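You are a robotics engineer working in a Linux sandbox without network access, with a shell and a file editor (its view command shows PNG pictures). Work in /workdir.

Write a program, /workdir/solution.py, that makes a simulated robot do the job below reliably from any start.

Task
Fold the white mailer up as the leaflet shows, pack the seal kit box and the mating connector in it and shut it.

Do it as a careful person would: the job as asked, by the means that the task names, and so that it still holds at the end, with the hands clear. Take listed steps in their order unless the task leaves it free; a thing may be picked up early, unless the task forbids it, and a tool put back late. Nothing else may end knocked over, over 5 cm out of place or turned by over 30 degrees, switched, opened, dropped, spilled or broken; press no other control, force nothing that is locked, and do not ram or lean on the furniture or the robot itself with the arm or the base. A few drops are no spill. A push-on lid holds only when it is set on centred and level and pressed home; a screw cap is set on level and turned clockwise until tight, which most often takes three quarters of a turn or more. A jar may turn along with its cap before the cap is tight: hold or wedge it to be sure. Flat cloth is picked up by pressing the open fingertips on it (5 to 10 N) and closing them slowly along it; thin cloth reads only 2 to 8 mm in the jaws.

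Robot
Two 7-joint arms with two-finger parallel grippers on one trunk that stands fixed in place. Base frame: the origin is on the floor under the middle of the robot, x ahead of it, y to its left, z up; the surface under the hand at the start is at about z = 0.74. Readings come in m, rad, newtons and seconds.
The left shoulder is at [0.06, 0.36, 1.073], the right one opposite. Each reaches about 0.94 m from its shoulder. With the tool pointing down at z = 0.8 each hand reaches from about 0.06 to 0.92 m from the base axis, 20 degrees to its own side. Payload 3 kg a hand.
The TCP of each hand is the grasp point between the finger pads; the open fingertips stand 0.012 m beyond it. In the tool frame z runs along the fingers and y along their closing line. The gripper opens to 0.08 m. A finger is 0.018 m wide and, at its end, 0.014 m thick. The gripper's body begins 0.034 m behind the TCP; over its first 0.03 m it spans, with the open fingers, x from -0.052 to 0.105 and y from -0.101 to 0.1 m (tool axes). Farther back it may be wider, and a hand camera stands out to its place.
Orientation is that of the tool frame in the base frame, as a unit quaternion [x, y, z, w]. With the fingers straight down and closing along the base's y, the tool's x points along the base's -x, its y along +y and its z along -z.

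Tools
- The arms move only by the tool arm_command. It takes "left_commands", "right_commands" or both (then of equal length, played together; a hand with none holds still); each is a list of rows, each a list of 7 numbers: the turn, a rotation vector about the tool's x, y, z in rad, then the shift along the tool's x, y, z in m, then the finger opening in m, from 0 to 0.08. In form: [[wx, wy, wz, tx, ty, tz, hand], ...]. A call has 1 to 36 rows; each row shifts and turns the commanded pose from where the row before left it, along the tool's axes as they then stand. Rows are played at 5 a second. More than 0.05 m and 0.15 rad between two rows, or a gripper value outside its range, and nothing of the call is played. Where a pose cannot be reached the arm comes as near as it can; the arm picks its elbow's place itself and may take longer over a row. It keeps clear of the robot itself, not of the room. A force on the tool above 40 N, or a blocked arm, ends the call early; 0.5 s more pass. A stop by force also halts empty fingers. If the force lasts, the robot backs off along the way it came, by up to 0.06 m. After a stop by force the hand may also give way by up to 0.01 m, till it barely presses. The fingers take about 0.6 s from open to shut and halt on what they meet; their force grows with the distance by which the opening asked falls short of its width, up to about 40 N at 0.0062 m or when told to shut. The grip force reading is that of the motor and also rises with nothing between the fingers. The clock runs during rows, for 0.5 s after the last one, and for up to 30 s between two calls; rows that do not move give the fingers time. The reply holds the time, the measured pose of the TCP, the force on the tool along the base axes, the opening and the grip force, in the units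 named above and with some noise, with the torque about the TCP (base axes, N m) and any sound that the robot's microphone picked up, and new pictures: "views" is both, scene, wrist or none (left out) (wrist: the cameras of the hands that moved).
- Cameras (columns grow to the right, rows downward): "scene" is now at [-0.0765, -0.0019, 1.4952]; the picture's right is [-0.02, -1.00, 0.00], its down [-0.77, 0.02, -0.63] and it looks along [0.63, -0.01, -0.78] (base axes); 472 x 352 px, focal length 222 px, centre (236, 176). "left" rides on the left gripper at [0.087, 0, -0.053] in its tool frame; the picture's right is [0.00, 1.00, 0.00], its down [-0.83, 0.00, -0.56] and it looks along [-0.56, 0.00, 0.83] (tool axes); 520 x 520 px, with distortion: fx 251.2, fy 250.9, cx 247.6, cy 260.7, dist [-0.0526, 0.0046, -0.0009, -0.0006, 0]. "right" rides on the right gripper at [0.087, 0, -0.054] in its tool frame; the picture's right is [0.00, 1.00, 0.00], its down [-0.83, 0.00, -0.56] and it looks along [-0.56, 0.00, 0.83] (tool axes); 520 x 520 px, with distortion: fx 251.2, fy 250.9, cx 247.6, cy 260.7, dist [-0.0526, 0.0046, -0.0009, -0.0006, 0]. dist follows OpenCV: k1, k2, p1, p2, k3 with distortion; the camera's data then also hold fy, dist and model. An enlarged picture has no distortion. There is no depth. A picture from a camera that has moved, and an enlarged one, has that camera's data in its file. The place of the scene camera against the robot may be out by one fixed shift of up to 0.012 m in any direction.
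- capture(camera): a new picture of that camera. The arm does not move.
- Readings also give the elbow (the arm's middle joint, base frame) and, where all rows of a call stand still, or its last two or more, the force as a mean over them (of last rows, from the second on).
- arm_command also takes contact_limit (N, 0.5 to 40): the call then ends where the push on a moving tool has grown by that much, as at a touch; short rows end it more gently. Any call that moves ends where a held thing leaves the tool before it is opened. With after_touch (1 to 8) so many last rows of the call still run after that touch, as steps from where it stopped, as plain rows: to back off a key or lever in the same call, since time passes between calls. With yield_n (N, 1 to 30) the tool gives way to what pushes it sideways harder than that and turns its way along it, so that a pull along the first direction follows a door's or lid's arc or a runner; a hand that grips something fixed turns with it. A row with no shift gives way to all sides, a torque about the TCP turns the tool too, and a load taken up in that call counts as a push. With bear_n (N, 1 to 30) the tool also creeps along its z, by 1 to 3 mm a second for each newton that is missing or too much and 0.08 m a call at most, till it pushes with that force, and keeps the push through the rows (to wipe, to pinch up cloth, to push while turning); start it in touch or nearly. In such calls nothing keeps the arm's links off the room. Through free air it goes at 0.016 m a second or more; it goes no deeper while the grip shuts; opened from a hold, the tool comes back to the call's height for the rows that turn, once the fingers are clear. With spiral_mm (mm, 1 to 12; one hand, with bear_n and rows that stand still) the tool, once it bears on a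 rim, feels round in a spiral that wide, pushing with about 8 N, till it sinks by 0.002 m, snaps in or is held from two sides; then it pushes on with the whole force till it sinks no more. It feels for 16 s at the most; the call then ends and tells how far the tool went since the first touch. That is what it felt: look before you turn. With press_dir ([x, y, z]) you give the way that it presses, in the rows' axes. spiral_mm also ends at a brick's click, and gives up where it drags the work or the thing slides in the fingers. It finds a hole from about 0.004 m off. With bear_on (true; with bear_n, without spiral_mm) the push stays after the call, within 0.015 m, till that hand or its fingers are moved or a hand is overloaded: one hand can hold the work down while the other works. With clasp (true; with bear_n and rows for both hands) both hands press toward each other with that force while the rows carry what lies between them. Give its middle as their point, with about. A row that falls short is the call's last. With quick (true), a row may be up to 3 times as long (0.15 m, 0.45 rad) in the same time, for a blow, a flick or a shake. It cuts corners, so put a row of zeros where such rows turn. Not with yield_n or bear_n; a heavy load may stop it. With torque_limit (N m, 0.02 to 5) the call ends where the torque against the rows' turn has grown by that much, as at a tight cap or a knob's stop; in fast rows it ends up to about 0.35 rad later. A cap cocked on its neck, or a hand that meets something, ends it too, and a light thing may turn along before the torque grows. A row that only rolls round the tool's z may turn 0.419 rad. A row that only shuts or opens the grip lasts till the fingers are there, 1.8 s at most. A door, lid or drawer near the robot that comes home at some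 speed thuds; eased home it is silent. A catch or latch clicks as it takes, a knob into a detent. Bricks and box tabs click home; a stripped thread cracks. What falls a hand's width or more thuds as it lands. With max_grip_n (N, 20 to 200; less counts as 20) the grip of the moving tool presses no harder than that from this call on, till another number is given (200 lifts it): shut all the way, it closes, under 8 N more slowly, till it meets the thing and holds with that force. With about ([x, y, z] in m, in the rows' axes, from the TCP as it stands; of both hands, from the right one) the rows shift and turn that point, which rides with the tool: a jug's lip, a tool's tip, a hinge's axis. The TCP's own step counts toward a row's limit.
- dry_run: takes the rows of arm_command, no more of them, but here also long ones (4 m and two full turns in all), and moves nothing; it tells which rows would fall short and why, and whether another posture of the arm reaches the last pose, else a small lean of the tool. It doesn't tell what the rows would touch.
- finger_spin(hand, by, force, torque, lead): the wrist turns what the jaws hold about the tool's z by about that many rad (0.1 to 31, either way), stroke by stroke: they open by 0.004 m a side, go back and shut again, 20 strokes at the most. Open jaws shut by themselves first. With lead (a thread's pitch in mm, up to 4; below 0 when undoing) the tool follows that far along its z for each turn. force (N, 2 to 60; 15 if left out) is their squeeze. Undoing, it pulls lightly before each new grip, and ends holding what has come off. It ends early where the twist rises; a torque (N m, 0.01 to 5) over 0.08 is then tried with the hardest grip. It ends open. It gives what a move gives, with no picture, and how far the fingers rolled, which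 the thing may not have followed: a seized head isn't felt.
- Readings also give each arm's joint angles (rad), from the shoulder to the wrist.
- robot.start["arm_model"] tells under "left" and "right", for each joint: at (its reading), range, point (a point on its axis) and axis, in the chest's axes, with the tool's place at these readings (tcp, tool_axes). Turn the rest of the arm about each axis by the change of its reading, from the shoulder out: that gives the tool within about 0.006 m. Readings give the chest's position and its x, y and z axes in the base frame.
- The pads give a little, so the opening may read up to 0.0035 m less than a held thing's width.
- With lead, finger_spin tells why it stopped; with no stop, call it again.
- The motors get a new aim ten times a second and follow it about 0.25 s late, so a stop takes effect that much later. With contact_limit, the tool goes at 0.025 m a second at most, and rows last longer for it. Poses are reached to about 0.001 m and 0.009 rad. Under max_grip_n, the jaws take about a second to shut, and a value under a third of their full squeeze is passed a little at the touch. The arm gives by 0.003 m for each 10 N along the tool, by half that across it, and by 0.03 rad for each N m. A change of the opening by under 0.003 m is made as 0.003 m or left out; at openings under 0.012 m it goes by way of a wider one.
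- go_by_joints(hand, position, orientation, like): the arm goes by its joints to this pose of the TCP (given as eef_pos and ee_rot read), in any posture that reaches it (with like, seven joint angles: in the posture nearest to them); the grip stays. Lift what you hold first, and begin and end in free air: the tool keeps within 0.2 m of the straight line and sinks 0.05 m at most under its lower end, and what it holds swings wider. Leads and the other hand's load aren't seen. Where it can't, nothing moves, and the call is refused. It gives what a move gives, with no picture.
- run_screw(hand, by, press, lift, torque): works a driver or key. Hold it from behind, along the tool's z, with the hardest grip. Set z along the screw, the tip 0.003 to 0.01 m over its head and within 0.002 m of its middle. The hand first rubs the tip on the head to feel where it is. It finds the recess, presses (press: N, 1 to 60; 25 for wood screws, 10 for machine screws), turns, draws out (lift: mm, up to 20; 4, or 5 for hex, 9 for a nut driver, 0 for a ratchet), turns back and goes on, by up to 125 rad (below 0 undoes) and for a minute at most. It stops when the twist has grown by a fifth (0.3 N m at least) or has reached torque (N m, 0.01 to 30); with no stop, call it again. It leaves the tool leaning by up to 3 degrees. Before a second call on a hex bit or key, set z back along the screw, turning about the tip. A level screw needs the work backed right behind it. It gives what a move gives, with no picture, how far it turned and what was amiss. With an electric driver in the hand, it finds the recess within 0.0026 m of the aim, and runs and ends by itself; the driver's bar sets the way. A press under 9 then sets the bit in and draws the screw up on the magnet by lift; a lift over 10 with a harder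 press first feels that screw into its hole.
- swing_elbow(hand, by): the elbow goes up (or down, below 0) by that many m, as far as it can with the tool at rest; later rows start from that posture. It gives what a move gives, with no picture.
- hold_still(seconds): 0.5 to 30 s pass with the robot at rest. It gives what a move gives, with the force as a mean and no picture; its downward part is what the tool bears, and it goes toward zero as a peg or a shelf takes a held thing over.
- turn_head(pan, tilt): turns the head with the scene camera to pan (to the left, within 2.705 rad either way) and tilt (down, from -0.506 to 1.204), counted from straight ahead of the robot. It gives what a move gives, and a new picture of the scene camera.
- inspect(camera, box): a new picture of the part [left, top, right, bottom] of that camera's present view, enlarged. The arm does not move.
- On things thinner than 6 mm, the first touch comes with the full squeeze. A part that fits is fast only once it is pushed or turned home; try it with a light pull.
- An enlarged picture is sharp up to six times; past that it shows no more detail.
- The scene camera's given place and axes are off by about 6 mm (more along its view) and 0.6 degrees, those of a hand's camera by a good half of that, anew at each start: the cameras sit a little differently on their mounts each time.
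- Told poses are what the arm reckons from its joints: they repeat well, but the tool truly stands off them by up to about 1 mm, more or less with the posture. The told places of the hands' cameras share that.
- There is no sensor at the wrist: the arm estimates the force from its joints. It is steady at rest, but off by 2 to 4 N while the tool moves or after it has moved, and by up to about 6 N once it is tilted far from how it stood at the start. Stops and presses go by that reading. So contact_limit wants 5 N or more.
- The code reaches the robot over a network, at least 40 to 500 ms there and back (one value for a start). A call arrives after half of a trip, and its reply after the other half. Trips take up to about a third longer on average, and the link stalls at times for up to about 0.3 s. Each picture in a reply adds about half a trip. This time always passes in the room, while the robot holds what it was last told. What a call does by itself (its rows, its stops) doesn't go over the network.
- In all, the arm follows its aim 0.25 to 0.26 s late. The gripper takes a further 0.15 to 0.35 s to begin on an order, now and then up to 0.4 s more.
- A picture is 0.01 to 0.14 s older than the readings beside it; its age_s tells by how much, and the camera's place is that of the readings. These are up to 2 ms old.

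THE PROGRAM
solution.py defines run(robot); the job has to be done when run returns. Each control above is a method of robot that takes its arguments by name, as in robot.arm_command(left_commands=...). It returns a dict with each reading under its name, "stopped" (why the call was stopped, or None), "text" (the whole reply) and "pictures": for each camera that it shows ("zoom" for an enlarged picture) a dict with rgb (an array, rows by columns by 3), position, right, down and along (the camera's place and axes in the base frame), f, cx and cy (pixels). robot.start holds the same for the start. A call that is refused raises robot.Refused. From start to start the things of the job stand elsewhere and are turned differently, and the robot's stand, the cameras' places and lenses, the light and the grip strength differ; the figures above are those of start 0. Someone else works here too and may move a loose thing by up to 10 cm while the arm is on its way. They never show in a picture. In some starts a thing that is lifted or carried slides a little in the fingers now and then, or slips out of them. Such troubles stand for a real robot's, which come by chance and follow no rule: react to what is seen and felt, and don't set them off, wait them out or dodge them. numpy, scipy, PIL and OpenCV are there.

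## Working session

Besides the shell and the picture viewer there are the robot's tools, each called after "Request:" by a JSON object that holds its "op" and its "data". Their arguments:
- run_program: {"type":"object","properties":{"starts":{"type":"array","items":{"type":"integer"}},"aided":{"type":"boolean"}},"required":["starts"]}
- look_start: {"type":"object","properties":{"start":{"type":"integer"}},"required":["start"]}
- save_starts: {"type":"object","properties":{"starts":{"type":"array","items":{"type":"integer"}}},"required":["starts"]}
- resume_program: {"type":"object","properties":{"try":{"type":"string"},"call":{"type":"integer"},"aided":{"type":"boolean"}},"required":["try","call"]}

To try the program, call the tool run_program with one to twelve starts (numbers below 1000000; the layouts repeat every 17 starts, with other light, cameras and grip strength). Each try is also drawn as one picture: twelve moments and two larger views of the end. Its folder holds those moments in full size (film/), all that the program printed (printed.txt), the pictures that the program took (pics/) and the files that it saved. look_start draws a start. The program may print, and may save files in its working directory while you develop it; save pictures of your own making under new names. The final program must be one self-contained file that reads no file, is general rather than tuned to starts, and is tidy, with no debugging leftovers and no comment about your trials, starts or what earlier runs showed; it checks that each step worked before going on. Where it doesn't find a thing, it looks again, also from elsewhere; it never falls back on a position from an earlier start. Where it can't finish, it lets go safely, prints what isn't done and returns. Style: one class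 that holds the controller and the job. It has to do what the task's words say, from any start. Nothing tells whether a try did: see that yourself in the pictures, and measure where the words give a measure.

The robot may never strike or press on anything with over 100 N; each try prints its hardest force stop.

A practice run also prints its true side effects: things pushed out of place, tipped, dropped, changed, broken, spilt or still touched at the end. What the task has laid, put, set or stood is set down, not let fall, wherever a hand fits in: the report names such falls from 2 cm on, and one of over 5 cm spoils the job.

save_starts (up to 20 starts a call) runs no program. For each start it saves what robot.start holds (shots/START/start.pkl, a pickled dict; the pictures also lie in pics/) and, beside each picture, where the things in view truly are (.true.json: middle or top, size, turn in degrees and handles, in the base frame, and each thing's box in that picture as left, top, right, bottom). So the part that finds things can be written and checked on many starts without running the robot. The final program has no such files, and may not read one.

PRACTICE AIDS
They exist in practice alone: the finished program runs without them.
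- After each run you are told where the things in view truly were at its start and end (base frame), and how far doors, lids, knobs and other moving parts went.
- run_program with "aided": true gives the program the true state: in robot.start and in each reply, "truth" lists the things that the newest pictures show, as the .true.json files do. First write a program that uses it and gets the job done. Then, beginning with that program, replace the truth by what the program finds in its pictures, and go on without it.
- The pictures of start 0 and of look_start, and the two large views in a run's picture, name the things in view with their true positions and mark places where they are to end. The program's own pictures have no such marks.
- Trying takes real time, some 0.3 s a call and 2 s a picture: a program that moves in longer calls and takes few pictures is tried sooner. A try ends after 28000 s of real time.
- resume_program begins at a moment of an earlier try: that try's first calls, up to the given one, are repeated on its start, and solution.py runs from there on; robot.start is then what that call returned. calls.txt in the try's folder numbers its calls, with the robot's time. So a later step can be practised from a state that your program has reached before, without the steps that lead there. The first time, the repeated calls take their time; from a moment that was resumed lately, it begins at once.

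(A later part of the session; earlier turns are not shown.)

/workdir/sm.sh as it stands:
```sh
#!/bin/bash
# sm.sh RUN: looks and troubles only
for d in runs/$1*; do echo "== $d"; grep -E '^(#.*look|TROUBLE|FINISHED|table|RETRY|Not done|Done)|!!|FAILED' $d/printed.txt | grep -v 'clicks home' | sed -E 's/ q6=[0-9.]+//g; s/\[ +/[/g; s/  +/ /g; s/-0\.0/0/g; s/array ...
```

```bash
cd /workdir && ./sm.sh 059 | head -80; ls; wc -l src/*.py
```

```text
== runs/059_start1
#4 look1 survey moved=0.4 at=[396.4 -111.2] -114 off(-2.6,5.9,0.1) | 
#13 look3 survey moved=7.3 at=[396.4 -111.3] -114 off(-2.7,5.9,0.1) | 
#23 look5 survey moved=7.2 at=[396.4 -111.3] -114 off(-2.7,5.9,0.1) | 
TROUBLE the cameras do not agree on where the mailer is [0.2 -0.1 -0.3 2.6 0.7 0.9 -0.6] [0.1 -0.1 -0.2 2.6 0.7 0.9 -0.6]
== runs/059_start14
#4 look1 survey moved=0.1 at=[559.1 153.9] 143 off(-3.1,-2.3,0.1) | 
table 336 780 off(-0.7,0.4,0.1) 
 #22 [31] put:835 l: e=[0 0 0] F=[-2 0 1] g=31.6 z=32.2 | off(-0.7,0.4,0.1) !! stopped in row 5 (left hand): the held thing left the tool; the commanded pose is now the measured one
#41 look3 lay_out moved=0.1 at=[562.7 154.4] 142 off(-0.6,0.3,0.1) | 
#48 look4 lay_out moved=21.1 at=[480.1 83.9] 174 off(-0.1,1.4,0.0) | 
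#54 look5 lay_out moved=8.9 at=[474.7 81.4] 177 off(0.0,1.4,-0.1) | 
#72 look6 fold_front_wall moved=2.7 at=[451.2 22.2] -90 off(1.9,0.4,0.2) tilt=7 tip=7/nan front=45/nan | 
#82 look7 fold_back_wall moved=0.3 at=[451.3 22.1] -90 off(1.4,-0.3,0.0) front=61/nan back=81/nan lid=1/nan | 
#98 look8 fold_side moved=1.8 at=[520.4 19.4] -91 off(1.5,-0.3,0.7) back=80/79 front ear+=104/90 back ear+=100/88 | bw=79 fw=88
 #116 [351] fold_side_wall:776 r: e=[0 0 9] F=[6 -2 22] g=11.3 z=22.6 | bw=82 fw=88 i+=100 t+=80 off(1.0,0.9,0.3) !! heard: click, click
#128 look9 fold_side moved=1.4 at=[520.2 18.6] -91 off(1.3,-0.5,0.0) lid=-1/nan | 
#142 look10 fold_side moved=1.7 at=[520.7 20.6] -90 off(-1.5,-0.7,0.4) back=89/90 front ear+=111/90 back ear+=88/89 | bw=90 fw=88
 #154 [482] fold_side_wall:776 l: e=[0 0 9] F=[0 -6 23] g=36.2 z=21.6 | fw=88 off(-1.3,0.0,0.1) !! heard: click, click
#168 look11 fold_side moved=0.5 at=[520.6 20.9] -89 off(-1.6,-0.3,0.2) lid=1/nan | 
#178 look12 pack moved=0.4 at=[520.4 20.9] -89 off(1.5,-0.3,-0.3) | bw=90 fw=89
#186 look13 pack moved=0.6 at=[520.8 20.8] -89 off(1.4,-0.4,-0.2) | 
#196 look14 pack moved=0.4 at=[520.7 20.8] -90 off(1.4,-0.4,0) | fw=89
#204 look15 pack moved=0.8 at=[520.9 21. ] -89 off(1.6,-0.6,-0.3) | 
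#205 look16 fold_flaps moved=0.1 at=[520.9 20.9] -89 off(-1.6,-0.6,0.2) | 
#219 look17 fold_flaps moved=0.5 at=[521.1 20.9] -90 off(-1.2,-1.1,-0.2) lid=0/nan tuck=65/66 wing+=90/89 | tf=66 w+=89
#231 look18 fold_flaps moved=3.2 at=[510.4 2.7] -175 off(0.5,1.6,0) lid=-2/-1 tuck=69/66 wing+=97/96 wing-=53/89 | bw=89 fw=90 tf=66 w+=96 w-=89
#236 look19 lower_lid moved=7.1 at=[510. -3.9] -175 off(0.2,3.1,-0.5) lid=34/32 | fw=90 lid=32 tf=66 w+=96 w-=89
#248 look20 shut moved=8.4 at=[509.6 0.6] -175 off(0.8,2.6,-0.6) lid=88/91 | bw=91 fw=89 lid=91 tf=88 w+=96
FINISHED
== runs/059_start2
#4 look1 survey moved=0.3 at=[667.4 -129.2] 45 off(-6.4,-11.8,0.2) | 
table 435 875 off(0.5,0,0.1) 
#30 look3 lay_out moved=0.1 at=[670.9 -142.5] 45 off(0.5,0.1,0.1) | 
#38 look4 lay_out moved=6.2 at=[568.3 -60.6] 46 off(0,0.7,-0.2) | 
#43 look5 lay_out moved=26.8 at=[542.1 -83.6] 9 off(0.7,0.5,-0.2) | 
#48 look6 lay_out moved=9.3 at=[535.5 -80.7] 3 off(0.5,0,-0.3) | 
#67 look7 fold_front_wall moved=2.1 at=[532.2 -21. ] -90 off(0.5,-0.2,-0.1) tilt=9 tip=9/nan front=90/77 | fw=77
#77 look8 fold_back_wall moved=1.4 at=[531.2 -20.8] -90 off(0.1,-0.8,-0.1) front=58/nan back=79/nan lid=2/nan | 
#93 look9 fold_side moved=3.3 at=[533.3 19.4] -90 off(-0.8,-2.4,0.5) back=80/79 front ear+=105/90 back ear+=102/87 | bw=79 be+=87 fw=88
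 #106 [352] fold_side_wall:776 r: e=[0 0 9] F=[0 -4 22] g=11.2 z=23.1 | bw=82 fw=88 i+=99 t+=80 off(-0.6,1.5,0.4) !! heard: click, click
#118 look10 fold_side moved=1.9 at=[535.2 19.3] -90 off(-0.7,-1.8,-0.1) lid=-1/nan | 
#132 look11 fold_side moved=2.1 at=[532.1 20.9] -90 off(0.4,-2.0,0.3) back=90/90 front ear+=91/91 back ear+=89/nan | bw=90 fw=88
 #138 [474] fold_side_wall:769 l: e=[0 0 0] F=[-1 -1 1] g=25.9 z=31.8 | bw=90 fw=88 i+=55 t+=99 off(0.9,-0.1,0.1) !! stopped in row 14 (left hand): the held thing left the tool; the commanded pose is 
 #144 [490] fold_side_wall:776 l: e=[0 0 9] F=[1 -6 23] g=36.2 z=22.0 | bw=89 fw=88 off(0.7,0.1,0.5) !! heard: click, click
#158 look12 fold_side moved=1.4 at=[532.9 21.4] -90 off(0.2,-1.6,0.2) lid=1/nan | 
#168 look13 pack moved=0.8 at=[532.4 21.4] -90 off(-0.4,-1.2,-0.2) | bw=89 fw=89
#176 look14 pack moved=0.8 at=[533. 21.3] -90 off(-0.3,-1.7,-0.2) | 
#186 look15 pack moved=0.2 at=[532.9 21.3] -90 off(-0.4,-1.6,-0.1) | fw=89
#194 look16 pack moved=0.2 at=[533. 21.3] -90 off(-0.4,-1.6,-0.2) | 
#195 look17 fold_flaps moved=0.2 at=[533.1 21.4] -90 off(0.3,-1.7,0.3) | 
#209 look18 fold_flaps moved=1.7 at=[534.4 21.4] -90 off(0.6,-1.4,-0.3) lid=-0/nan tuck=66/67 wing+=102/96 | tf=67 w+=96
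#221 look19 fold_flaps moved=2.0 at=[531.7 1.4] -175 off(1.6,-0.8,0.2) lid=-0/-0 tuck=69/67 wing+=99/97 wing-=118/96 | bw=90 fw=90 tf=67 w+=97 w-=96
#226 look20 lower_lid moved=4.7 at=[532.8 -3. ] -175 off(1.9,0.8,-0.4) lid=34/32 | fw=90 lid=32 tf=67 w+=97 w-=96
#238 look21 shut moved=7.6 at=[532.9 4. ] -175 off(1.3,0.6,-0.5) lid=87/91 | bw=91 fw=89 lid=91 tf=88 w+=97
FINISHED
== runs/059_start5
 LOOK FAILED
#8 look3 survey moved=None at=[674.8 -190.8] 114 off(-3.7,14.7,-0.5) | 
table 436 924 off(0.2,-0.9,0.4) 
#47 look5 lay_out moved=0.1 at=[662.2 -200.7] 113 off(0.2,-0.9,0.3) | 
#55 look6 lay_out moved=41.5 at=[553.5 104.8] 171 off(1.9,-1.0,0.3) | 
#60 look7 lay_out moved=7.2 at=[535.2 81.5] 178 off(1.6,-1.2,0.2) | 
#78 look8 fold_front_wall moved=4.4 at=[534.4 18.2] -90 off(-0.6,-1.2,0.3) tilt=9 tip=9/nan front=47/77 | fw=77
#88 look9 fold_back_wall moved=1.1 at=[533.4 18.2] -90 off(-1.1,-1.4,0.3) front=58/nan back=80/nan lid=2/nan | 
#104 look10 fold_side moved=4.7 at=[533.4 18. ] -91 off(-1.1,-2.4,0.9) back=80/79 front ear+=105/90 back ear+=98/88 | bw=79 fw=88
 #122 [384] fold_side_wall:776 r: e=[0 0 9] F=[-2 -2 22] g=11.2 z=22.9 | bw=83 fw=88 i+=99 t+=80 off(0.4,-0.2,0.1) !! heard: click, click
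#134 look11 fold_side moved=3.3 at=[534.8 16.2] -91 off(-1.5,-2.2,0.5) lid=-1/nan | 
#148 look12 fold_side moved=2.6 at=[533.5 20.1] -90 off(0.7,-2.5,-0.1) back=89/90 front ear+=92/91 back ear+=89/nan | bw=90 fw=88
 #154 [504] fold_side_wall:769 l: e=[0 0 0] F=[1 1 0] g=27.4 z=30.2 | bw=90 fw=88 i+=55 t+=99 off(-0.1,-0.5,-0.1) !! stopped in row 14 (left hand): the held thing left the tool; the commanded pose is 
 #156 [508] fold_side_wall:776 l: e=[0 0 9] F=[3 -4 21] g=12.2 z=21.8 | bw=89 fw=88 off(-0.1,0.3,0.1) !! heard: click, click
#167 look13 fold_side moved=2.4 at=[534.9 18.8] -90 off(1.5,-2.0,-0.4) lid=1/nan | 
 #176 [547] pack:850 l: e=[0 0 0] F=[0 1 -1] g=41.8 z=35.2 | bw=89 fw=89 off(-1.3,-2.0,0.4) !! stopped in row 6 (left hand): the held thing left the tool; the commanded pose is now the measured one
#177 look14 pack moved=0.7 at=[534.7 19. ] -90 off(-1.2,-1.7,0.2) | bw=89 fw=89
#185 look15 pack moved=0.7 at=[535.1 19.1] -90 off(-1.3,-2.1,0.4) | 
#196 look16 pack moved=0.2 at=[535.2 19. ] -90 off(-1.2,-2.2,0.4) | bw=89 fw=89
#204 look17 pack moved=0.4 at=[535.2 19.3] -90 off(-1.0,-2.2,0.3) | 
#214 look18 pack moved=0.2 at=[535.2 19.2] -90 off(-1.2,-2.2,0.3) | fw=89
#222 look19 pack moved=0.3 at=[535.3 19.1] -90 off(-1.2,-2.3,0.3) | 
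#223 look20 fold_flaps moved=0.1 at=[535.3 19.2] -90 off(1.2,-2.3,-0.3) | 
__pycache__
b.sh
dev
dry.py
geo.py
last.sh
lg.sh
mont.py
off.py
pics
res.py
runs
shots
show.py
sm.sh
solution.py
src
start0
t.py
t2.py
t3.py
vis.py
  170 src/a_head.py
   88 src/b_ctl.py
  260 src/c_see.py
  446 src/d_job.py
  129 src/y_dev.py
    2 src/z_go.py
 1095 total
```

```bash
cd /workdir && cat src/a_head.py src/b_ctl.py
```

```text
"""Fold a roll-end mailer, pack the seal kit and the connector, and shut it.

Lengths are in mm and angles in degrees. Folds are planned in the mailer's frame: its origin is on
the table under the middle of the base, y points to the lid and z up. The holding hand works on the
-x side and the folding hand on the +x side; mirroring the frame swaps them.
"""
import cv2
import numpy as np
from scipy.optimize import least_squares
from scipy.spatial.transform import Rotation

TABLE = 740.0
WORLD = np.eye(4)
MIRROR = np.diag([-1., 1, 1, 1])
SIDE = {'left': 1, 'right': -1}
STIFFNESS = 2.45        # of an arm along its tool, N for each mm
MIDDLE = (0, 50, 0)     # middle of the flat blank
REST_JOINTS = [0.05, -0.13, -0.15, 2.58, 0.68, 0.87, -0.59]     # either arm, with its hand out at the side

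# Points of the hand, in the tool frame.
TIP = (0, 0, 12)
EDGE = (-9, 0, 12)      # the fingertips' edge away from the camera
NEAR = (9, 0, 12)       # the fingertips' edge on the camera's side
SHUT_TIPS = np.array([(x, y, 0) for x in (-9, 9) for y in (-14.3, 14.3)])
HULL = np.array([(x, y, z) for xs, half, zs in (((-20, 20), 100, (-34, -107)), ((-52,), 15, (-43, -80)), ((108,), 15, (-48, -82)))
                 for x in xs for y in (-half, half) for z in zs], float)

# How far a camera's true mount may be off the told one: three turns and three shifts.
MOUNT_SPREAD = {'scene': (0.6,) * 3 + (10,) * 3, 'left': (0.35,) * 3 + (3,) * 3, 'right': (0.35,) * 3 + (3,) * 3}

# Hand, size, OpenCV hue range, height of the fingertips in the grip, and x of its place in the mailer.
ITEMS = {
    'seal kit box': dict(hand='left', size=(84, 48, 19), hue=(98, 118), grip=7, slot=-16),
    'mating connector': dict(hand='right', size=(51, 18, 20), hue=(3, 16), grip=4.5, slot=32),
}


def sin(degrees):
    return np.sin(np.radians(degrees))


def cos(degrees):
    return np.cos(np.radians(degrees))


def wrap(degrees):
    return (degrees + 180) % 360 - 180


def spin(vector):
    """Rotation matrix of a rotation vector in degrees."""
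    return cv2.Rodrigues(np.radians(np.asarray(vector, float)))[0]


def turn(axis, degrees):
    return spin(np.eye(3)['xyz'.index(axis)] * degrees)


def rigid(R=np.eye(3), point=(0, 0, 0)):
    T = np.eye(4)
    T[:3, :3], T[:3, 3] = R, point
    return T


def shift(x, y, z):
    return rigid(point=(x, y, z))


def place(R, point, at=TIP):
    """Pose with orientation R that puts its own point `at` on `point`."""
    return rigid(R, np.asarray(point, float) - R @ np.asarray(at, float))


def about(axis, degrees, point):
    return place(turn(axis, degrees), point, point)


def apply(T, points):
    return np.asarray(points, float) @ T[:3, :3].T + T[:3, 3]


def yaw_of(T):
    return np.degrees(np.arctan2(-T[0, 1], T[1, 1]))


def tool(camera, lean=0, toward=0):
    """Fingers down with the camera at azimuth `camera`, then the wrist leant toward azimuth `toward`."""
    return turn('z', toward) @ turn('y', lean) @ turn('z', camera - toward) @ np.diag([1., -1, -1])


def lean_and_roll(R, near):
    """An orientation as a lean (rotation vector) and the camera's azimuth closest to `near`."""
    axis = np.cross((0, 0, -1), R[:, 2])
    size = np.linalg.norm(axis)
    lean = axis / max(size, 1e-9) * np.degrees(np.arctan2(size, -R[2, 2]))
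    camera = spin(-lean) @ R[:, 0]
    return np.r_[lean, near + wrap(np.degrees(np.arctan2(camera[1], camera[0])) - near)]


def project(view, points):
    seen = (np.asarray(points, float) - view['pose'][:3, 3]) @ view['pose'][:3, :3]
    return view['centre'] + view['f'] * seen[..., :2] / np.maximum(seen[..., 2:], 1)


def sample(image, pixels):
    pixels = np.float32(pixels - 0.5)
    return cv2.remap(image, pixels[..., 0], pixels[..., 1], cv2.INTER_LINEAR)


def blank_panels():
    """The blank: name -> (parent, point on the crease, direction away from the crease, convex outline)."""
    def strip(half, near, far):
        return [(-half, near), (half, near), (half, far), (-half, far)]

    panels = {
        'base': (None, (0, 0), (0, 1), strip(88.2, -54, 54)),
        'front': ('base', (0, -54), (0, -1), strip(85, -54, -118.5)),
        'back': ('base', (0, 54), (0, 1), strip(85, 54, 119)),
        'lid': ('back', (0, 119), (0, 1), strip(77.3, 119, 223.7)),
        'tuck': ('lid', (0, 223.7), (0, 1), [(-72, 223.7), (72, 223.7), (72, 259), (66, 275), (50, 281.3), (-50, 281.3), (-66, 275), (-72, 259)]),
    }
    ear = np.array([(85, 116.5), (109.5, 114.5), (134.3, 100.3), (134.3, 60), (130, 56.5), (85, 56.5)])
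    for mark, side in (('-', -1), ('+', 1)):
        for name, parent, outline in (
                ('front ear', 'front', ear * (1, -1)),
                ('back ear', 'back', ear),
                ('wing', 'lid', [(77.3, 121.5), (86, 123), (95, 127), (110, 139), (120, 151), (131.5, 166.5), (131.5, 197), (77.3, 216.5)]),
                ('outer', 'base', [(88.2, -55.3), (153.3, -55.3), (153.3, 55.3), (88.2, 55.3)]),
                ('top', 'outer' + mark, [(153.3, -53), (160, -53), (160, 53), (153.3, 53)]),
                ('inner', 'top' + mark, [(160, -51.5), (222.3, -48.2), (222.3, 48.2), (160, 51.5)])):
            panels[name + mark] = (parent, (side * outline[0][0], 0), (side, 0), np.multiply(outline, (side, 1)))
    return {name: (*panel[:3], cv2.convexHull(np.float32(panel[3]))[:, 0]) for name, panel in panels.items()}


def blank_edges():
    """Points along the panels' outlines: panel number, place, outward direction, and whether the card is cut there."""
    outlines = [panel[3] for panel in PANELS.values()]
    found = []
    for number, outline in enumerate(outlines):
        for start, end in zip(outline, np.roll(outline, -1, 0)):
            length = np.linalg.norm(end - start)
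            outward = np.array([end[1] - start[1], start[0] - end[0]]) / length
            for along in np.arange(2.5, length - 2, 4):
                point = start + (end - start) * along / length
                cut = all(cv2.pointPolygonTest(other, (point + outward).tolist(), False) < 0 for other in outlines)
                found.append((number, (*point, 0), (*outward, 0), cut))
    return [np.array(column) for column in zip(*found)]


PANELS = blank_panels()
EDGE_PANEL, EDGE_POINT, EDGE_OUT, EDGE_CUT = blank_edges()


def panel_frames(box, folds):
    """For each panel, the transform from the flat blank to where it is with these fold angles.

    The angle 'tip' raises the base about the back crease while the lid's side lies on the table.
    """
    tip = folds.get('tip', 0)
    frames = {None: box @ shift(0, 0, 1.5) @ about('x', -tip, (0, 54, 0))}
    for name, (parent, (x, y), (u, v), _) in PANELS.items():
        angle = folds.get(name, 0) + tip * (name == 'back')
        frames[name] = frames[parent] @ place(spin(np.array((v, -u, 0)) * angle), (x, y, 0), (x, y, 0))
    return np.array([frames[name] for name in PANELS])


def on_panels(frames, numbers, points):
    return np.einsum('nij,nj->ni', frames[numbers, :3, :3], points) + frames[numbers, :3, 3]


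class MailerJob:
    def __init__(self, robot):
        self.robot, self.state = robot, robot.start
        self.aim = {hand: self.measured(hand) for hand in SIDE}
        self.roll = {hand: lean_and_roll(self.aim[hand][:3, :3], 180)[3] for hand in SIDE}
        self.gap = {hand: float(np.clip(self.opening(hand), 0, 80)) for hand in SIDE}
        self.mount = {camera: np.eye(4) for camera in MOUNT_SPREAD}
        self.scene = None
        self.box, self.folds = shift(550, 0, TABLE), {}
        self.edge, self.far = 0, 2000
        self.holder, self.folder = 'left', 'right'
        self.clicks = 0

    # ------------------------------------------------------------------ the arms

    def measured(self, hand):
        return rigid(Rotation.from_quat(self.state[hand + '_ee_rot']).as_matrix(), 1000 * np.array(self.state[hand + '_eef_pos']))

    def opening(self, hand):
        return 1000 * self.state[hand + '_opening']

    def world(self, pose, frame=None):
        """A pose in the mailer's frame as a pose in the base frame; a mirrored frame mirrors the hand too."""
        pose = (self.box if frame is None else frame) @ pose
        return pose @ np.diag([1, np.sign(np.linalg.det(pose)), 1, 1])

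    def local(self, pose):
        return self.world(pose, np.linalg.inv(self.box))

    def set_holder(self, hand):
        if hand != self.holder:
            self.holder, self.folder = self.folder, self.holder
            self.box = self.box @ MIRROR
            self.folds = {name.translate(str.maketrans('+-', '-+')): angle for name, angle in self.folds.items()}

    def rows(self, paths, speed, rate, frame):
        """Cut the hands' paths into rows of arm_command; the hands pass their waypoints together."""
        rows = {hand: [] for hand in paths}
        aim, roll, gap = dict(self.aim), dict(self.roll), dict(self.gap)
        for index in range(max(map(len, paths.values()))):
            legs, count = {}, 1
            for hand, path in paths.items():
                way = path[index] if index < len(path) else None
                goal, opening = way if isinstance(way, tuple) else (way, None) if isinstance(way, np.ndarray) else (None, way)
                goal = aim[hand] if goal is None else self.world(goal, frame)
                start = np.r_[aim[hand][:3, 3], lean_and_roll(aim[hand][:3, :3], roll[hand])]
                end = np.r_[goal[:3, 3], lean_and_roll(goal[:3, :3], start[6])]
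                if abs(end[6] - start[6]) > 45:
                    end[3:] = lean_and_roll(goal[:3, :3], 180 - 50 * SIDE[hand])
                change = end - start
                seconds = max(np.linalg.norm(change[:3]) / speed, (np.linalg.norm(change[3:6]) + abs(change[6])) / rate)
                count = max(count, int(np.ceil(5 * seconds - 1e-6)))
                legs[hand], roll[hand], gap[hand] = (start, end), end[6], gap[hand] if opening is None else opening
            for hand, (start, end) in legs.items():
                for state in np.linspace(start, end, count + 1)[1:]:
                    pose = rigid(spin(state[3:6]) @ tool(state[6]), state[:3])
                    if apply(pose, HULL)[:, 2].min() < TABLE - 2:
                        raise RuntimeError('a hand would meet the table')
                    step = np.linalg.inv(aim[hand]) @ pose
                    row = np.r_[Rotation.from_matrix(step[:3, :3]).as_rotvec(), step[:3, 3] / 1000, gap[hand] / 1000]
                    rows[hand].append(row.tolist())
                    aim[hand] = pose
        self.aim, self.roll, self.gap = aim, roll, gap
        return rows

    def move(self, paths, speed=100, rate=40, frame=None, may_stop=False, **options):
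        """Play paths, one for each hand named. A waypoint is a pose, an opening, both, or None to wait a row.

        Returns why the move ended early, or None. Unless it may stop, an early end is an error.
        """
        rows = self.rows(paths, speed, rate, frame)
        for first in range(0, max(map(len, rows.values())), 36):
            part = {hand: rows[hand][first:first + 36] for hand in rows}
            self.state = self.robot.arm_command(**{hand + '_commands': part[hand] for hand in part}, **options)
            self.clicks += self.state['text'].count('click')
            stop = self.state['stopped'] or ('out of reach' if 'out of reach' in self.state['text'] else None)
            if stop:
                self.aim.update({hand: self.measured(hand) for hand in (SIDE if self.state['stopped'] else paths)})
                if may_stop:
                    return stop
                raise RuntimeError(f'a move ended early ({stop})')
        if 'bear_n' in options:
            self.aim.update({hand: self.measured(hand) @ shift(0, 0, options['bear_n'] / STIFFNESS) for hand in paths})
        return None

    def wait(self, seconds):
        self.state = self.robot.hold_still(seconds=seconds)
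```

```bash
cd /workdir && cat src/c_see.py
```

```text
    # ------------------------------------------------------------------ pictures

    def view(self, camera, picture):
        """A picture without distortion, with its camera's calibrated pose and the pixels that the arms may hide."""
        rgb, f, centre = np.ascontiguousarray(picture['rgb'], np.uint8), picture['f'], np.array((picture['cx'], picture['cy']))
        if picture.get('dist') is not None:
            lens, pinhole = (np.array([[f, 0, centre[0]], [0, fy, centre[1]], [0, 0, 1]]) for fy in (picture['fy'], f))
            rgb = cv2.undistort(rgb, lens, np.array(picture['dist'], float), None, pinhole)
        told = rigid(np.array([picture[axis] for axis in ('right', 'down', 'along')]).T, 1000 * np.array(picture['position']))
        view = dict(camera=camera, rgb=rgb, grey=np.float32(rgb.mean(2)), f=f, centre=centre, pose=told @ self.mount[camera])
        view['hidden'] = self.arm_mask(view)
        return view

    def arm_mask(self, view):
        mask = np.zeros(view['grey'].shape, np.uint8)
        eye, along = view['pose'][:3, 3], view['pose'][:3, 2]
        for hand in SIDE:
            pose, joints = self.measured(hand), self.joint_places(hand)
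            fingers = [(x, y, z) for x in (-12, 12) for y in (-70, 70) for z in (-34, 14)]
            if view['camera'] == hand:
                for part in (HULL[:8], fingers):
                    cv2.fillConvexPoly(mask, cv2.convexHull(np.int32(np.clip(project(view, apply(pose, part)), -3e3, 3e3))), 1)
                continue
            cv2.fillConvexPoly(mask, cv2.convexHull(np.int32(np.clip(project(view, apply(pose, np.r_[HULL * 1.08, fingers])), -3e3, 3e3))), 1)
            chain = [*joints[[1, 3, 5, 6]], apply(pose, (0, 0, -100))]
            for start, end, radius in zip(chain, chain[1:], (110, 100, 80, 65)):
                for point in np.linspace(start, end, 12):
                    depth = (point - eye) @ along
                    if depth > radius:
                        cv2.circle(mask, np.int32(project(view, point)).tolist(), int(radius * view['f'] / depth), 1, -1)
        mask[:4] = mask[-4:] = mask[:, :4] = mask[:, -4:] = 1
        return mask

    def joint_places(self, hand):
        model, moved, places = self.robot.start['arm_model'][hand], np.eye(4), []
        change = np.degrees(np.subtract(self.state[hand + '_joint angles'], model['at']))
        for point, axis, angle in zip(1000 * np.array(model['point']), np.array(model['axis']), change):
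            places.append(apply(moved, point))
            moved = moved @ place(spin(axis * angle), point, point)
        return np.array(places) @ np.array(self.state['chest axes']) + 1000 * np.array(self.state['chest position'])

    def capture(self, camera):
        picture = self.robot.capture(camera=camera)['pictures'][camera]
        view = self.view(camera, picture)
        if camera == 'scene':
            self.scene = view
        return view

    def close_up(self, points=None):
        """An enlarged scene picture of these points, or else of the place where the mailer should be."""
        if points is None:
            points = on_panels(panel_frames(self.box, self.folds), EDGE_PANEL, EDGE_POINT)
        pixels, size = project(self.scene, points), np.array(self.scene['grey'].shape[::-1])
        half = size / 2 * np.clip(((np.ptp(pixels, axis=0) + 18) / size).max(), 1 / 6, 1)
        middle = np.clip((pixels.min(0) + pixels.max(0)) / 2, half, size - half)
        box = np.r_[middle - half, middle + half].round().astype(int).tolist()
        return self.view('scene', self.robot.inspect(camera='scene', box=box)['pictures']['zoom'])

    def hand_views(self, poses, **options):
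        """Bring hands to these poses in the base frame and take their cameras' pictures."""
        self.move({hand: [pose, None, None] for hand, pose in poses.items()}, 200, frame=WORLD, may_stop=True, **options)
        return [self.capture(hand) for hand in poses]

    # ------------------------------------------------------------------ seeing the mailer

    def outline(self, view, box, folds):
        """The card's edges that show as a step from bright to dark: panel numbers, points, pixels, outward normals."""
        frames, eye = panel_frames(box, folds), view['pose'][:3, 3]
        inverse = np.linalg.inv(frames)
        eyes = inverse[:, :3, :3] @ eye + inverse[:, :3, 3]
        faces = np.sign(eyes[:, 2:]) * (0, 0, 1.5)
        points = EDGE_POINT + faces[EDGE_PANEL]
        places = on_panels(frames, EDGE_PANEL, points)
        pixels = project(view, places)
        along, outward, across = (project(view, on_panels(frames, EDGE_PANEL, points + step)) - pixels
                                  for step in (np.cross(EDGE_OUT, (0, 0, 1)), EDGE_OUT, -2 * faces[EDGE_PANEL]))
        normals = along[:, ::-1] * (1, -1) / np.maximum(np.linalg.norm(along, axis=1, keepdims=True), 1e-6)
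        normals *= np.sign((normals * outward).sum(1, keepdims=True))
        thickness = (across * normals).sum(1)
        one_pixel = normals @ view['pose'][:3, :2].T * ((places - eye) @ view['pose'][:3, 2:3]) / view['f']

        def reach(targets):
            """How far rays toward the targets run before they meet card; 1 is at the target."""
            hits = np.full((len(PANELS), len(targets)), np.inf)
            for number, (*_, corners) in enumerate(PANELS.values()):
                rays = apply(inverse[number], targets) - eyes[number]
                far = (faces[number, 2] - eyes[number, 2]) / np.where(rays[:, 2] == 0, 1e-9, rays[:, 2])
                offsets = (eyes[number] + far[:, None] * rays)[:, None, :2] - corners
                sides = np.roll(corners, -1, 0) - corners
                inside = (sides[:, 0] * offsets[..., 1] >= sides[:, 1] * offsets[..., 0]).all(1) & (far > 0)
                hits[number, inside] = far[inside]
            return hits

        within, beyond = places - 3 * one_pixel, places + (np.maximum(thickness, 0)[:, None] + 3) * one_pixel
        front, behind = reach(within), reach(beyond).min(0)
        ground = eye[0] + (beyond[:, 0] - eye[0]) * (eye[2] - TABLE) / np.maximum(eye[2] - beyond[:, 2], 1)
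        shows = (front.argmin(0) == EDGE_PANEL) & np.isfinite(front.min(0))
        dark = np.isinf(behind) & (ground < self.far) | EDGE_CUT & (thickness > 1.2) & (behind > 1)
        keep = shows & dark
        return EDGE_PANEL[keep], points[keep], pixels[keep], normals[keep]

    def steps(self, view, pixels, normals, reach):
        """Per edge point: the offset and the contrast of the best step from bright to dark, and whether it is in sight."""
        offsets = np.arange(-reach - 2, reach + 2.1, 0.5)
        lines = pixels[:, None] + offsets[:, None] * normals[:, None]
        profile = sum(sample(view['grey'], lines + aside * normals[:, None, ::-1] * (1, -1)) for aside in (-1, 0, 1)) / 3
        profile = cv2.GaussianBlur(profile, (5, 1), 1.2)
        drop = profile[:, :-2] - profile[:, 2:]
        best = 3 + (drop * np.exp(-0.5 * (offsets[1:-1] / reach) ** 2))[:, 3:-3].argmax(1)
        rows = np.arange(len(pixels))
        before, peak, after = (drop[rows, best + k] for k in (-1, 0, 1))
        fine = np.clip((after - before) / np.maximum(2 * (2 * peak - before - after), 1e-3), -1, 1)
        contrast = (profile[rows, best - 3] - profile[rows, best + 5]) / (profile[rows, best + 1] + 10)
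        return offsets[best + 1] + fine / 2, contrast, sample(1 - view['hidden'], lines).all(1)

    def agreement(self, view, box, folds):
        """Per edge point in sight, how well the picture shows it, from 0 to 1."""
        _, _, pixels, normals = self.outline(view, box, folds)
        if not len(pixels):
            return np.zeros(0)
        offsets, contrast, free = self.steps(view, pixels, normals, 3)
        return (np.clip(contrast / 0.2, 0, 1) * np.exp(-0.5 * (offsets / 1.5) ** 2))[free]

    def search(self, view, span, step, turns):
        """Try the mailer's outline all over a square round its last place and keep the best match."""
        grey = np.log(view['grey'] + 10)
        blur = max(1, 0.6 * step * view['f'] / np.linalg.norm(view['pose'][:3, 3] - self.box[:3, 3]))
        grey = cv2.GaussianBlur(grey, (0, 0), blur)
        slopes = [cv2.Sobel(grey, -1, *order) * np.float32(blur * (1 - view['hidden'])) for order in ((1, 0), (0, 1))]
        steps = np.arange(-span, span + 1, step)
        grid = np.stack(np.meshgrid(steps, steps, [0]), -1).reshape(-1, 1, 3)
        best = (-np.inf, self.box)
        for angle in turns:
            box = about('z', angle, self.box[:3, 3]) @ self.box
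            numbers, points, _, normals = self.outline(view, box, self.folds)
            if not len(points):
                continue
            some = np.linspace(0, len(points) - 1, 130).astype(int)
            pixels = project(view, on_panels(panel_frames(box, self.folds), numbers[some], points[some]) + grid)
            score = np.clip(-sum(sample(slope, pixels) * normals[some, k] for k, slope in enumerate(slopes)), -1, 1.2).mean(1)
            if score.max() > best[0]:
                best = (score.max(), shift(*grid[score.argmax(), 0]) @ box)
        self.box = best[1]

    def refine(self, views, creases=(), cameras=(), reaches=(6, 3, 2)):
        """Fit the mailer's pose, the named creases' angles and the named cameras' mounts to the edges in the views."""
        box, folds, poses = self.box, self.folds, [view['pose'] for view in views]
        spread = np.array([20, 20, 10] + [15] * len(creases) + [s for camera in cameras for s in MOUNT_SPREAD[camera]], float)

        def unpack(values):
            mounts = {camera: rigid(spin(error[:3]), error[3:]) for camera, error in zip(cameras, values[3 + len(creases):].reshape(-1, 6))}
            for view, pose in zip(views, poses):
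                view['pose'] = pose @ mounts.get(view['camera'], WORLD)
            angles = {name: folds.get(name, 0) + change for name, change in zip(creases, values[3:])}
            return box @ rigid(turn('z', values[2]), (*values[:2], 0)), {**folds, **angles}, mounts

        def residuals(values, matches):
            frames = panel_frames(*unpack(values)[:2])
            errors = np.concatenate([np.zeros(0)] + [((project(view, on_panels(frames, numbers, points)) - targets) * normals).sum(1)
                                                     for view, numbers, points, targets, normals in matches])
            return np.r_[np.sign(errors) * np.sqrt(np.log1p((errors / 0.7) ** 2)) / 2, values / spread]

        values = np.zeros(len(spread))
        for reach in reaches:
            matches, state = [], unpack(values)[:2]
            for view in views:
                numbers, points, pixels, normals = self.outline(view, *state)
                if len(points):
                    offsets, contrast, free = self.steps(view, pixels, normals, reach)
                    good = free & (contrast > 0.1)
                    matches.append((view, numbers[good], points[good], (pixels + offsets[:, None] * normals)[good], normals[good]))
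            values = least_squares(residuals, values, args=(matches,), x_scale=spread, diff_step=None, max_nfev=25, ftol=1e-4).x
        self.box, self.folds, mounts = unpack(values)
        for camera, mount in mounts.items():
            self.mount[camera] = self.mount[camera] @ mount

    def scan(self, view, crease, span=36):
        """Set a crease to the angle near the expected one that the picture shows best."""
        angles = self.folds.get(crease, 0) + np.arange(-span, span + 1, 2)
        scores = [(self.agreement(view, self.box, {**self.folds, crease: angle}) - 0.35).sum() for angle in angles]
        self.folds[crease] = angles[np.argmax(scores)]

    def look(self, *creases):
        """Measure the mailer's pose and the angles of these creases. Returns how far the mailer was from where it was expected."""
        expected, folds = self.box, dict(self.folds)
        for span, turns in ((150, 45), (330, 180), (0, 0)):
            view = self.close_up()
            self.search(view, 15, 3, (-4, -2, 0, 2, 4))
            self.refine([view])
            for crease in creases:
                self.scan(view, crease)
            self.refine([view], creases, reaches=(3, 2))
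            seen = self.agreement(view, self.box, self.folds)
            if len(seen) > 30 and seen.mean() > 0.6:
                corners = [(x, y, 0) for x in (-88, 88) for y in (-54, 54)]
                return np.linalg.norm(apply(self.box, corners) - apply(expected, corners), axis=1).max()
            self.box, self.folds = expected, dict(folds)
            if span:
                self.search(self.capture('scene'), span, 10, range(-turns, turns + 1, 5))
        raise RuntimeError('the mailer is not seen as it should be')

    # ------------------------------------------------------------------ seeing the table and the items

    def top_view(self, view, image, height, xs, ys):
        """An image of this view laid out on a level plane, one row for each of xs and one column for each of ys."""
        return sample(image, project(view, np.stack(np.meshgrid(xs, ys, [TABLE + height], indexing='ij'), -1)[:, :, 0]))

    def measure_table(self, view):
        """Find the table's front edge and the foot of what stands behind the blank."""
        middle = apply(self.box, MIDDLE)
        card = np.zeros(view['grey'].shape, np.uint8)
        for frame, (*_, corners) in zip(panel_frames(self.box, self.folds), PANELS.values()):
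            cv2.fillConvexPoly(card, np.int32(project(view, apply(frame, np.c_[corners, 0 * corners[:, 0]]))), 1)
        xs, ys = middle[0] + np.arange(-340, 520, 4), np.arange(-520, 521, 4)
        grey = self.top_view(view, view['grey'], 0, xs, ys)
        bare = self.top_view(view, 1 - (cv2.dilate(card, np.ones((5, 5))) | view['hidden']), 0, xs, ys) > 0
        level = np.log(grey + 10)
        change = np.ma.median(np.ma.array(level[4:] - level[:-4], mask=~(bare[4:] & bare[:-4])), axis=1).filled(0)
        steps = xs[4:][(np.abs(change) > 0.1) & (xs[4:] < middle[0] - 60)]
        self.edge = steps.max() - 12 if len(steps) else middle[0] - 200
        table = np.median(grey[bare & (np.abs(xs - middle[0]) < 120)[:, None]])
        bright = np.uint8(bare & (grey > 0.6 * table + 0.4 * np.median(view['grey'][card > 0])) & (xs > middle[0])[:, None] & (np.abs(ys) < 330))
        _, _, stats, _ = cv2.connectedComponentsWithStats(bright)
        feet = [xs[top] for _, top, _, _, area in stats[1:] if area * 16 > 6000]
        self.far = min(feet, default=middle[0] + 255)

    def spot(self, view, name, height=0):
        """Where an item lies in a view: its middle and the azimuth of its long side, or None."""
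        item, found = ITEMS[name], []
        length, width, tall = item['size']
        hue, saturation, value = cv2.split(cv2.cvtColor(view['rgb'], cv2.COLOR_RGB2HSV))
        coloured = np.uint8((hue >= item['hue'][0]) & (hue <= item['hue'][1]) & (saturation > 110) & (value > 25)) * 255
        xs, ys = np.arange(self.edge - 10, self.far + 120, 1.5), np.arange(-760, 760, 1.5)
        mask = np.uint8(self.top_view(view, coloured, height + tall / 2, xs, ys) > 127)
        for contour in cv2.findContours(cv2.morphologyEx(mask, cv2.MORPH_CLOSE, np.ones((7, 7))), cv2.RETR_EXTERNAL, cv2.CHAIN_APPROX_NONE)[0]:
            blob = cv2.moments(cv2.convexHull(contour))
            share = blob['m00'] * 1.5 ** 2 / (length * width)
            if 0.5 < share < 2:
                middle = np.array((xs[0] + 1.5 * blob['m01'] / blob['m00'], ys[0] + 1.5 * blob['m10'] / blob['m00'], TABLE + height))
                azimuth = np.degrees(np.arctan2(2 * blob['mu11'], blob['mu02'] - blob['mu20'])) / 2
                found.append((abs(np.log(share / 1.15)), middle, azimuth))
        return min(found, key=lambda entry: entry[0])[1:] if found else None

    def find(self, name):
        """Look for an item with the head camera, then with the hands' cameras."""
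        side = SIDE[ITEMS[name]['hand']]
        for half in (side, -side):
            found = self.spot(self.close_up([(x, y * half, TABLE) for x in (self.edge, self.far + 60) for y in (-50, 620)]), name)
            if found:
                return found
        for hand, side in SIDE.items():
            for y in (480, 230):
                found = self.spot(*self.hand_views({hand: place(tool(180), (self.edge + 190, y * side, TABLE + 290))}), name)
                if found:
                    break
            self.rest(hand)
            if found:
                return found
        raise RuntimeError(f'the {name} is not found')
```

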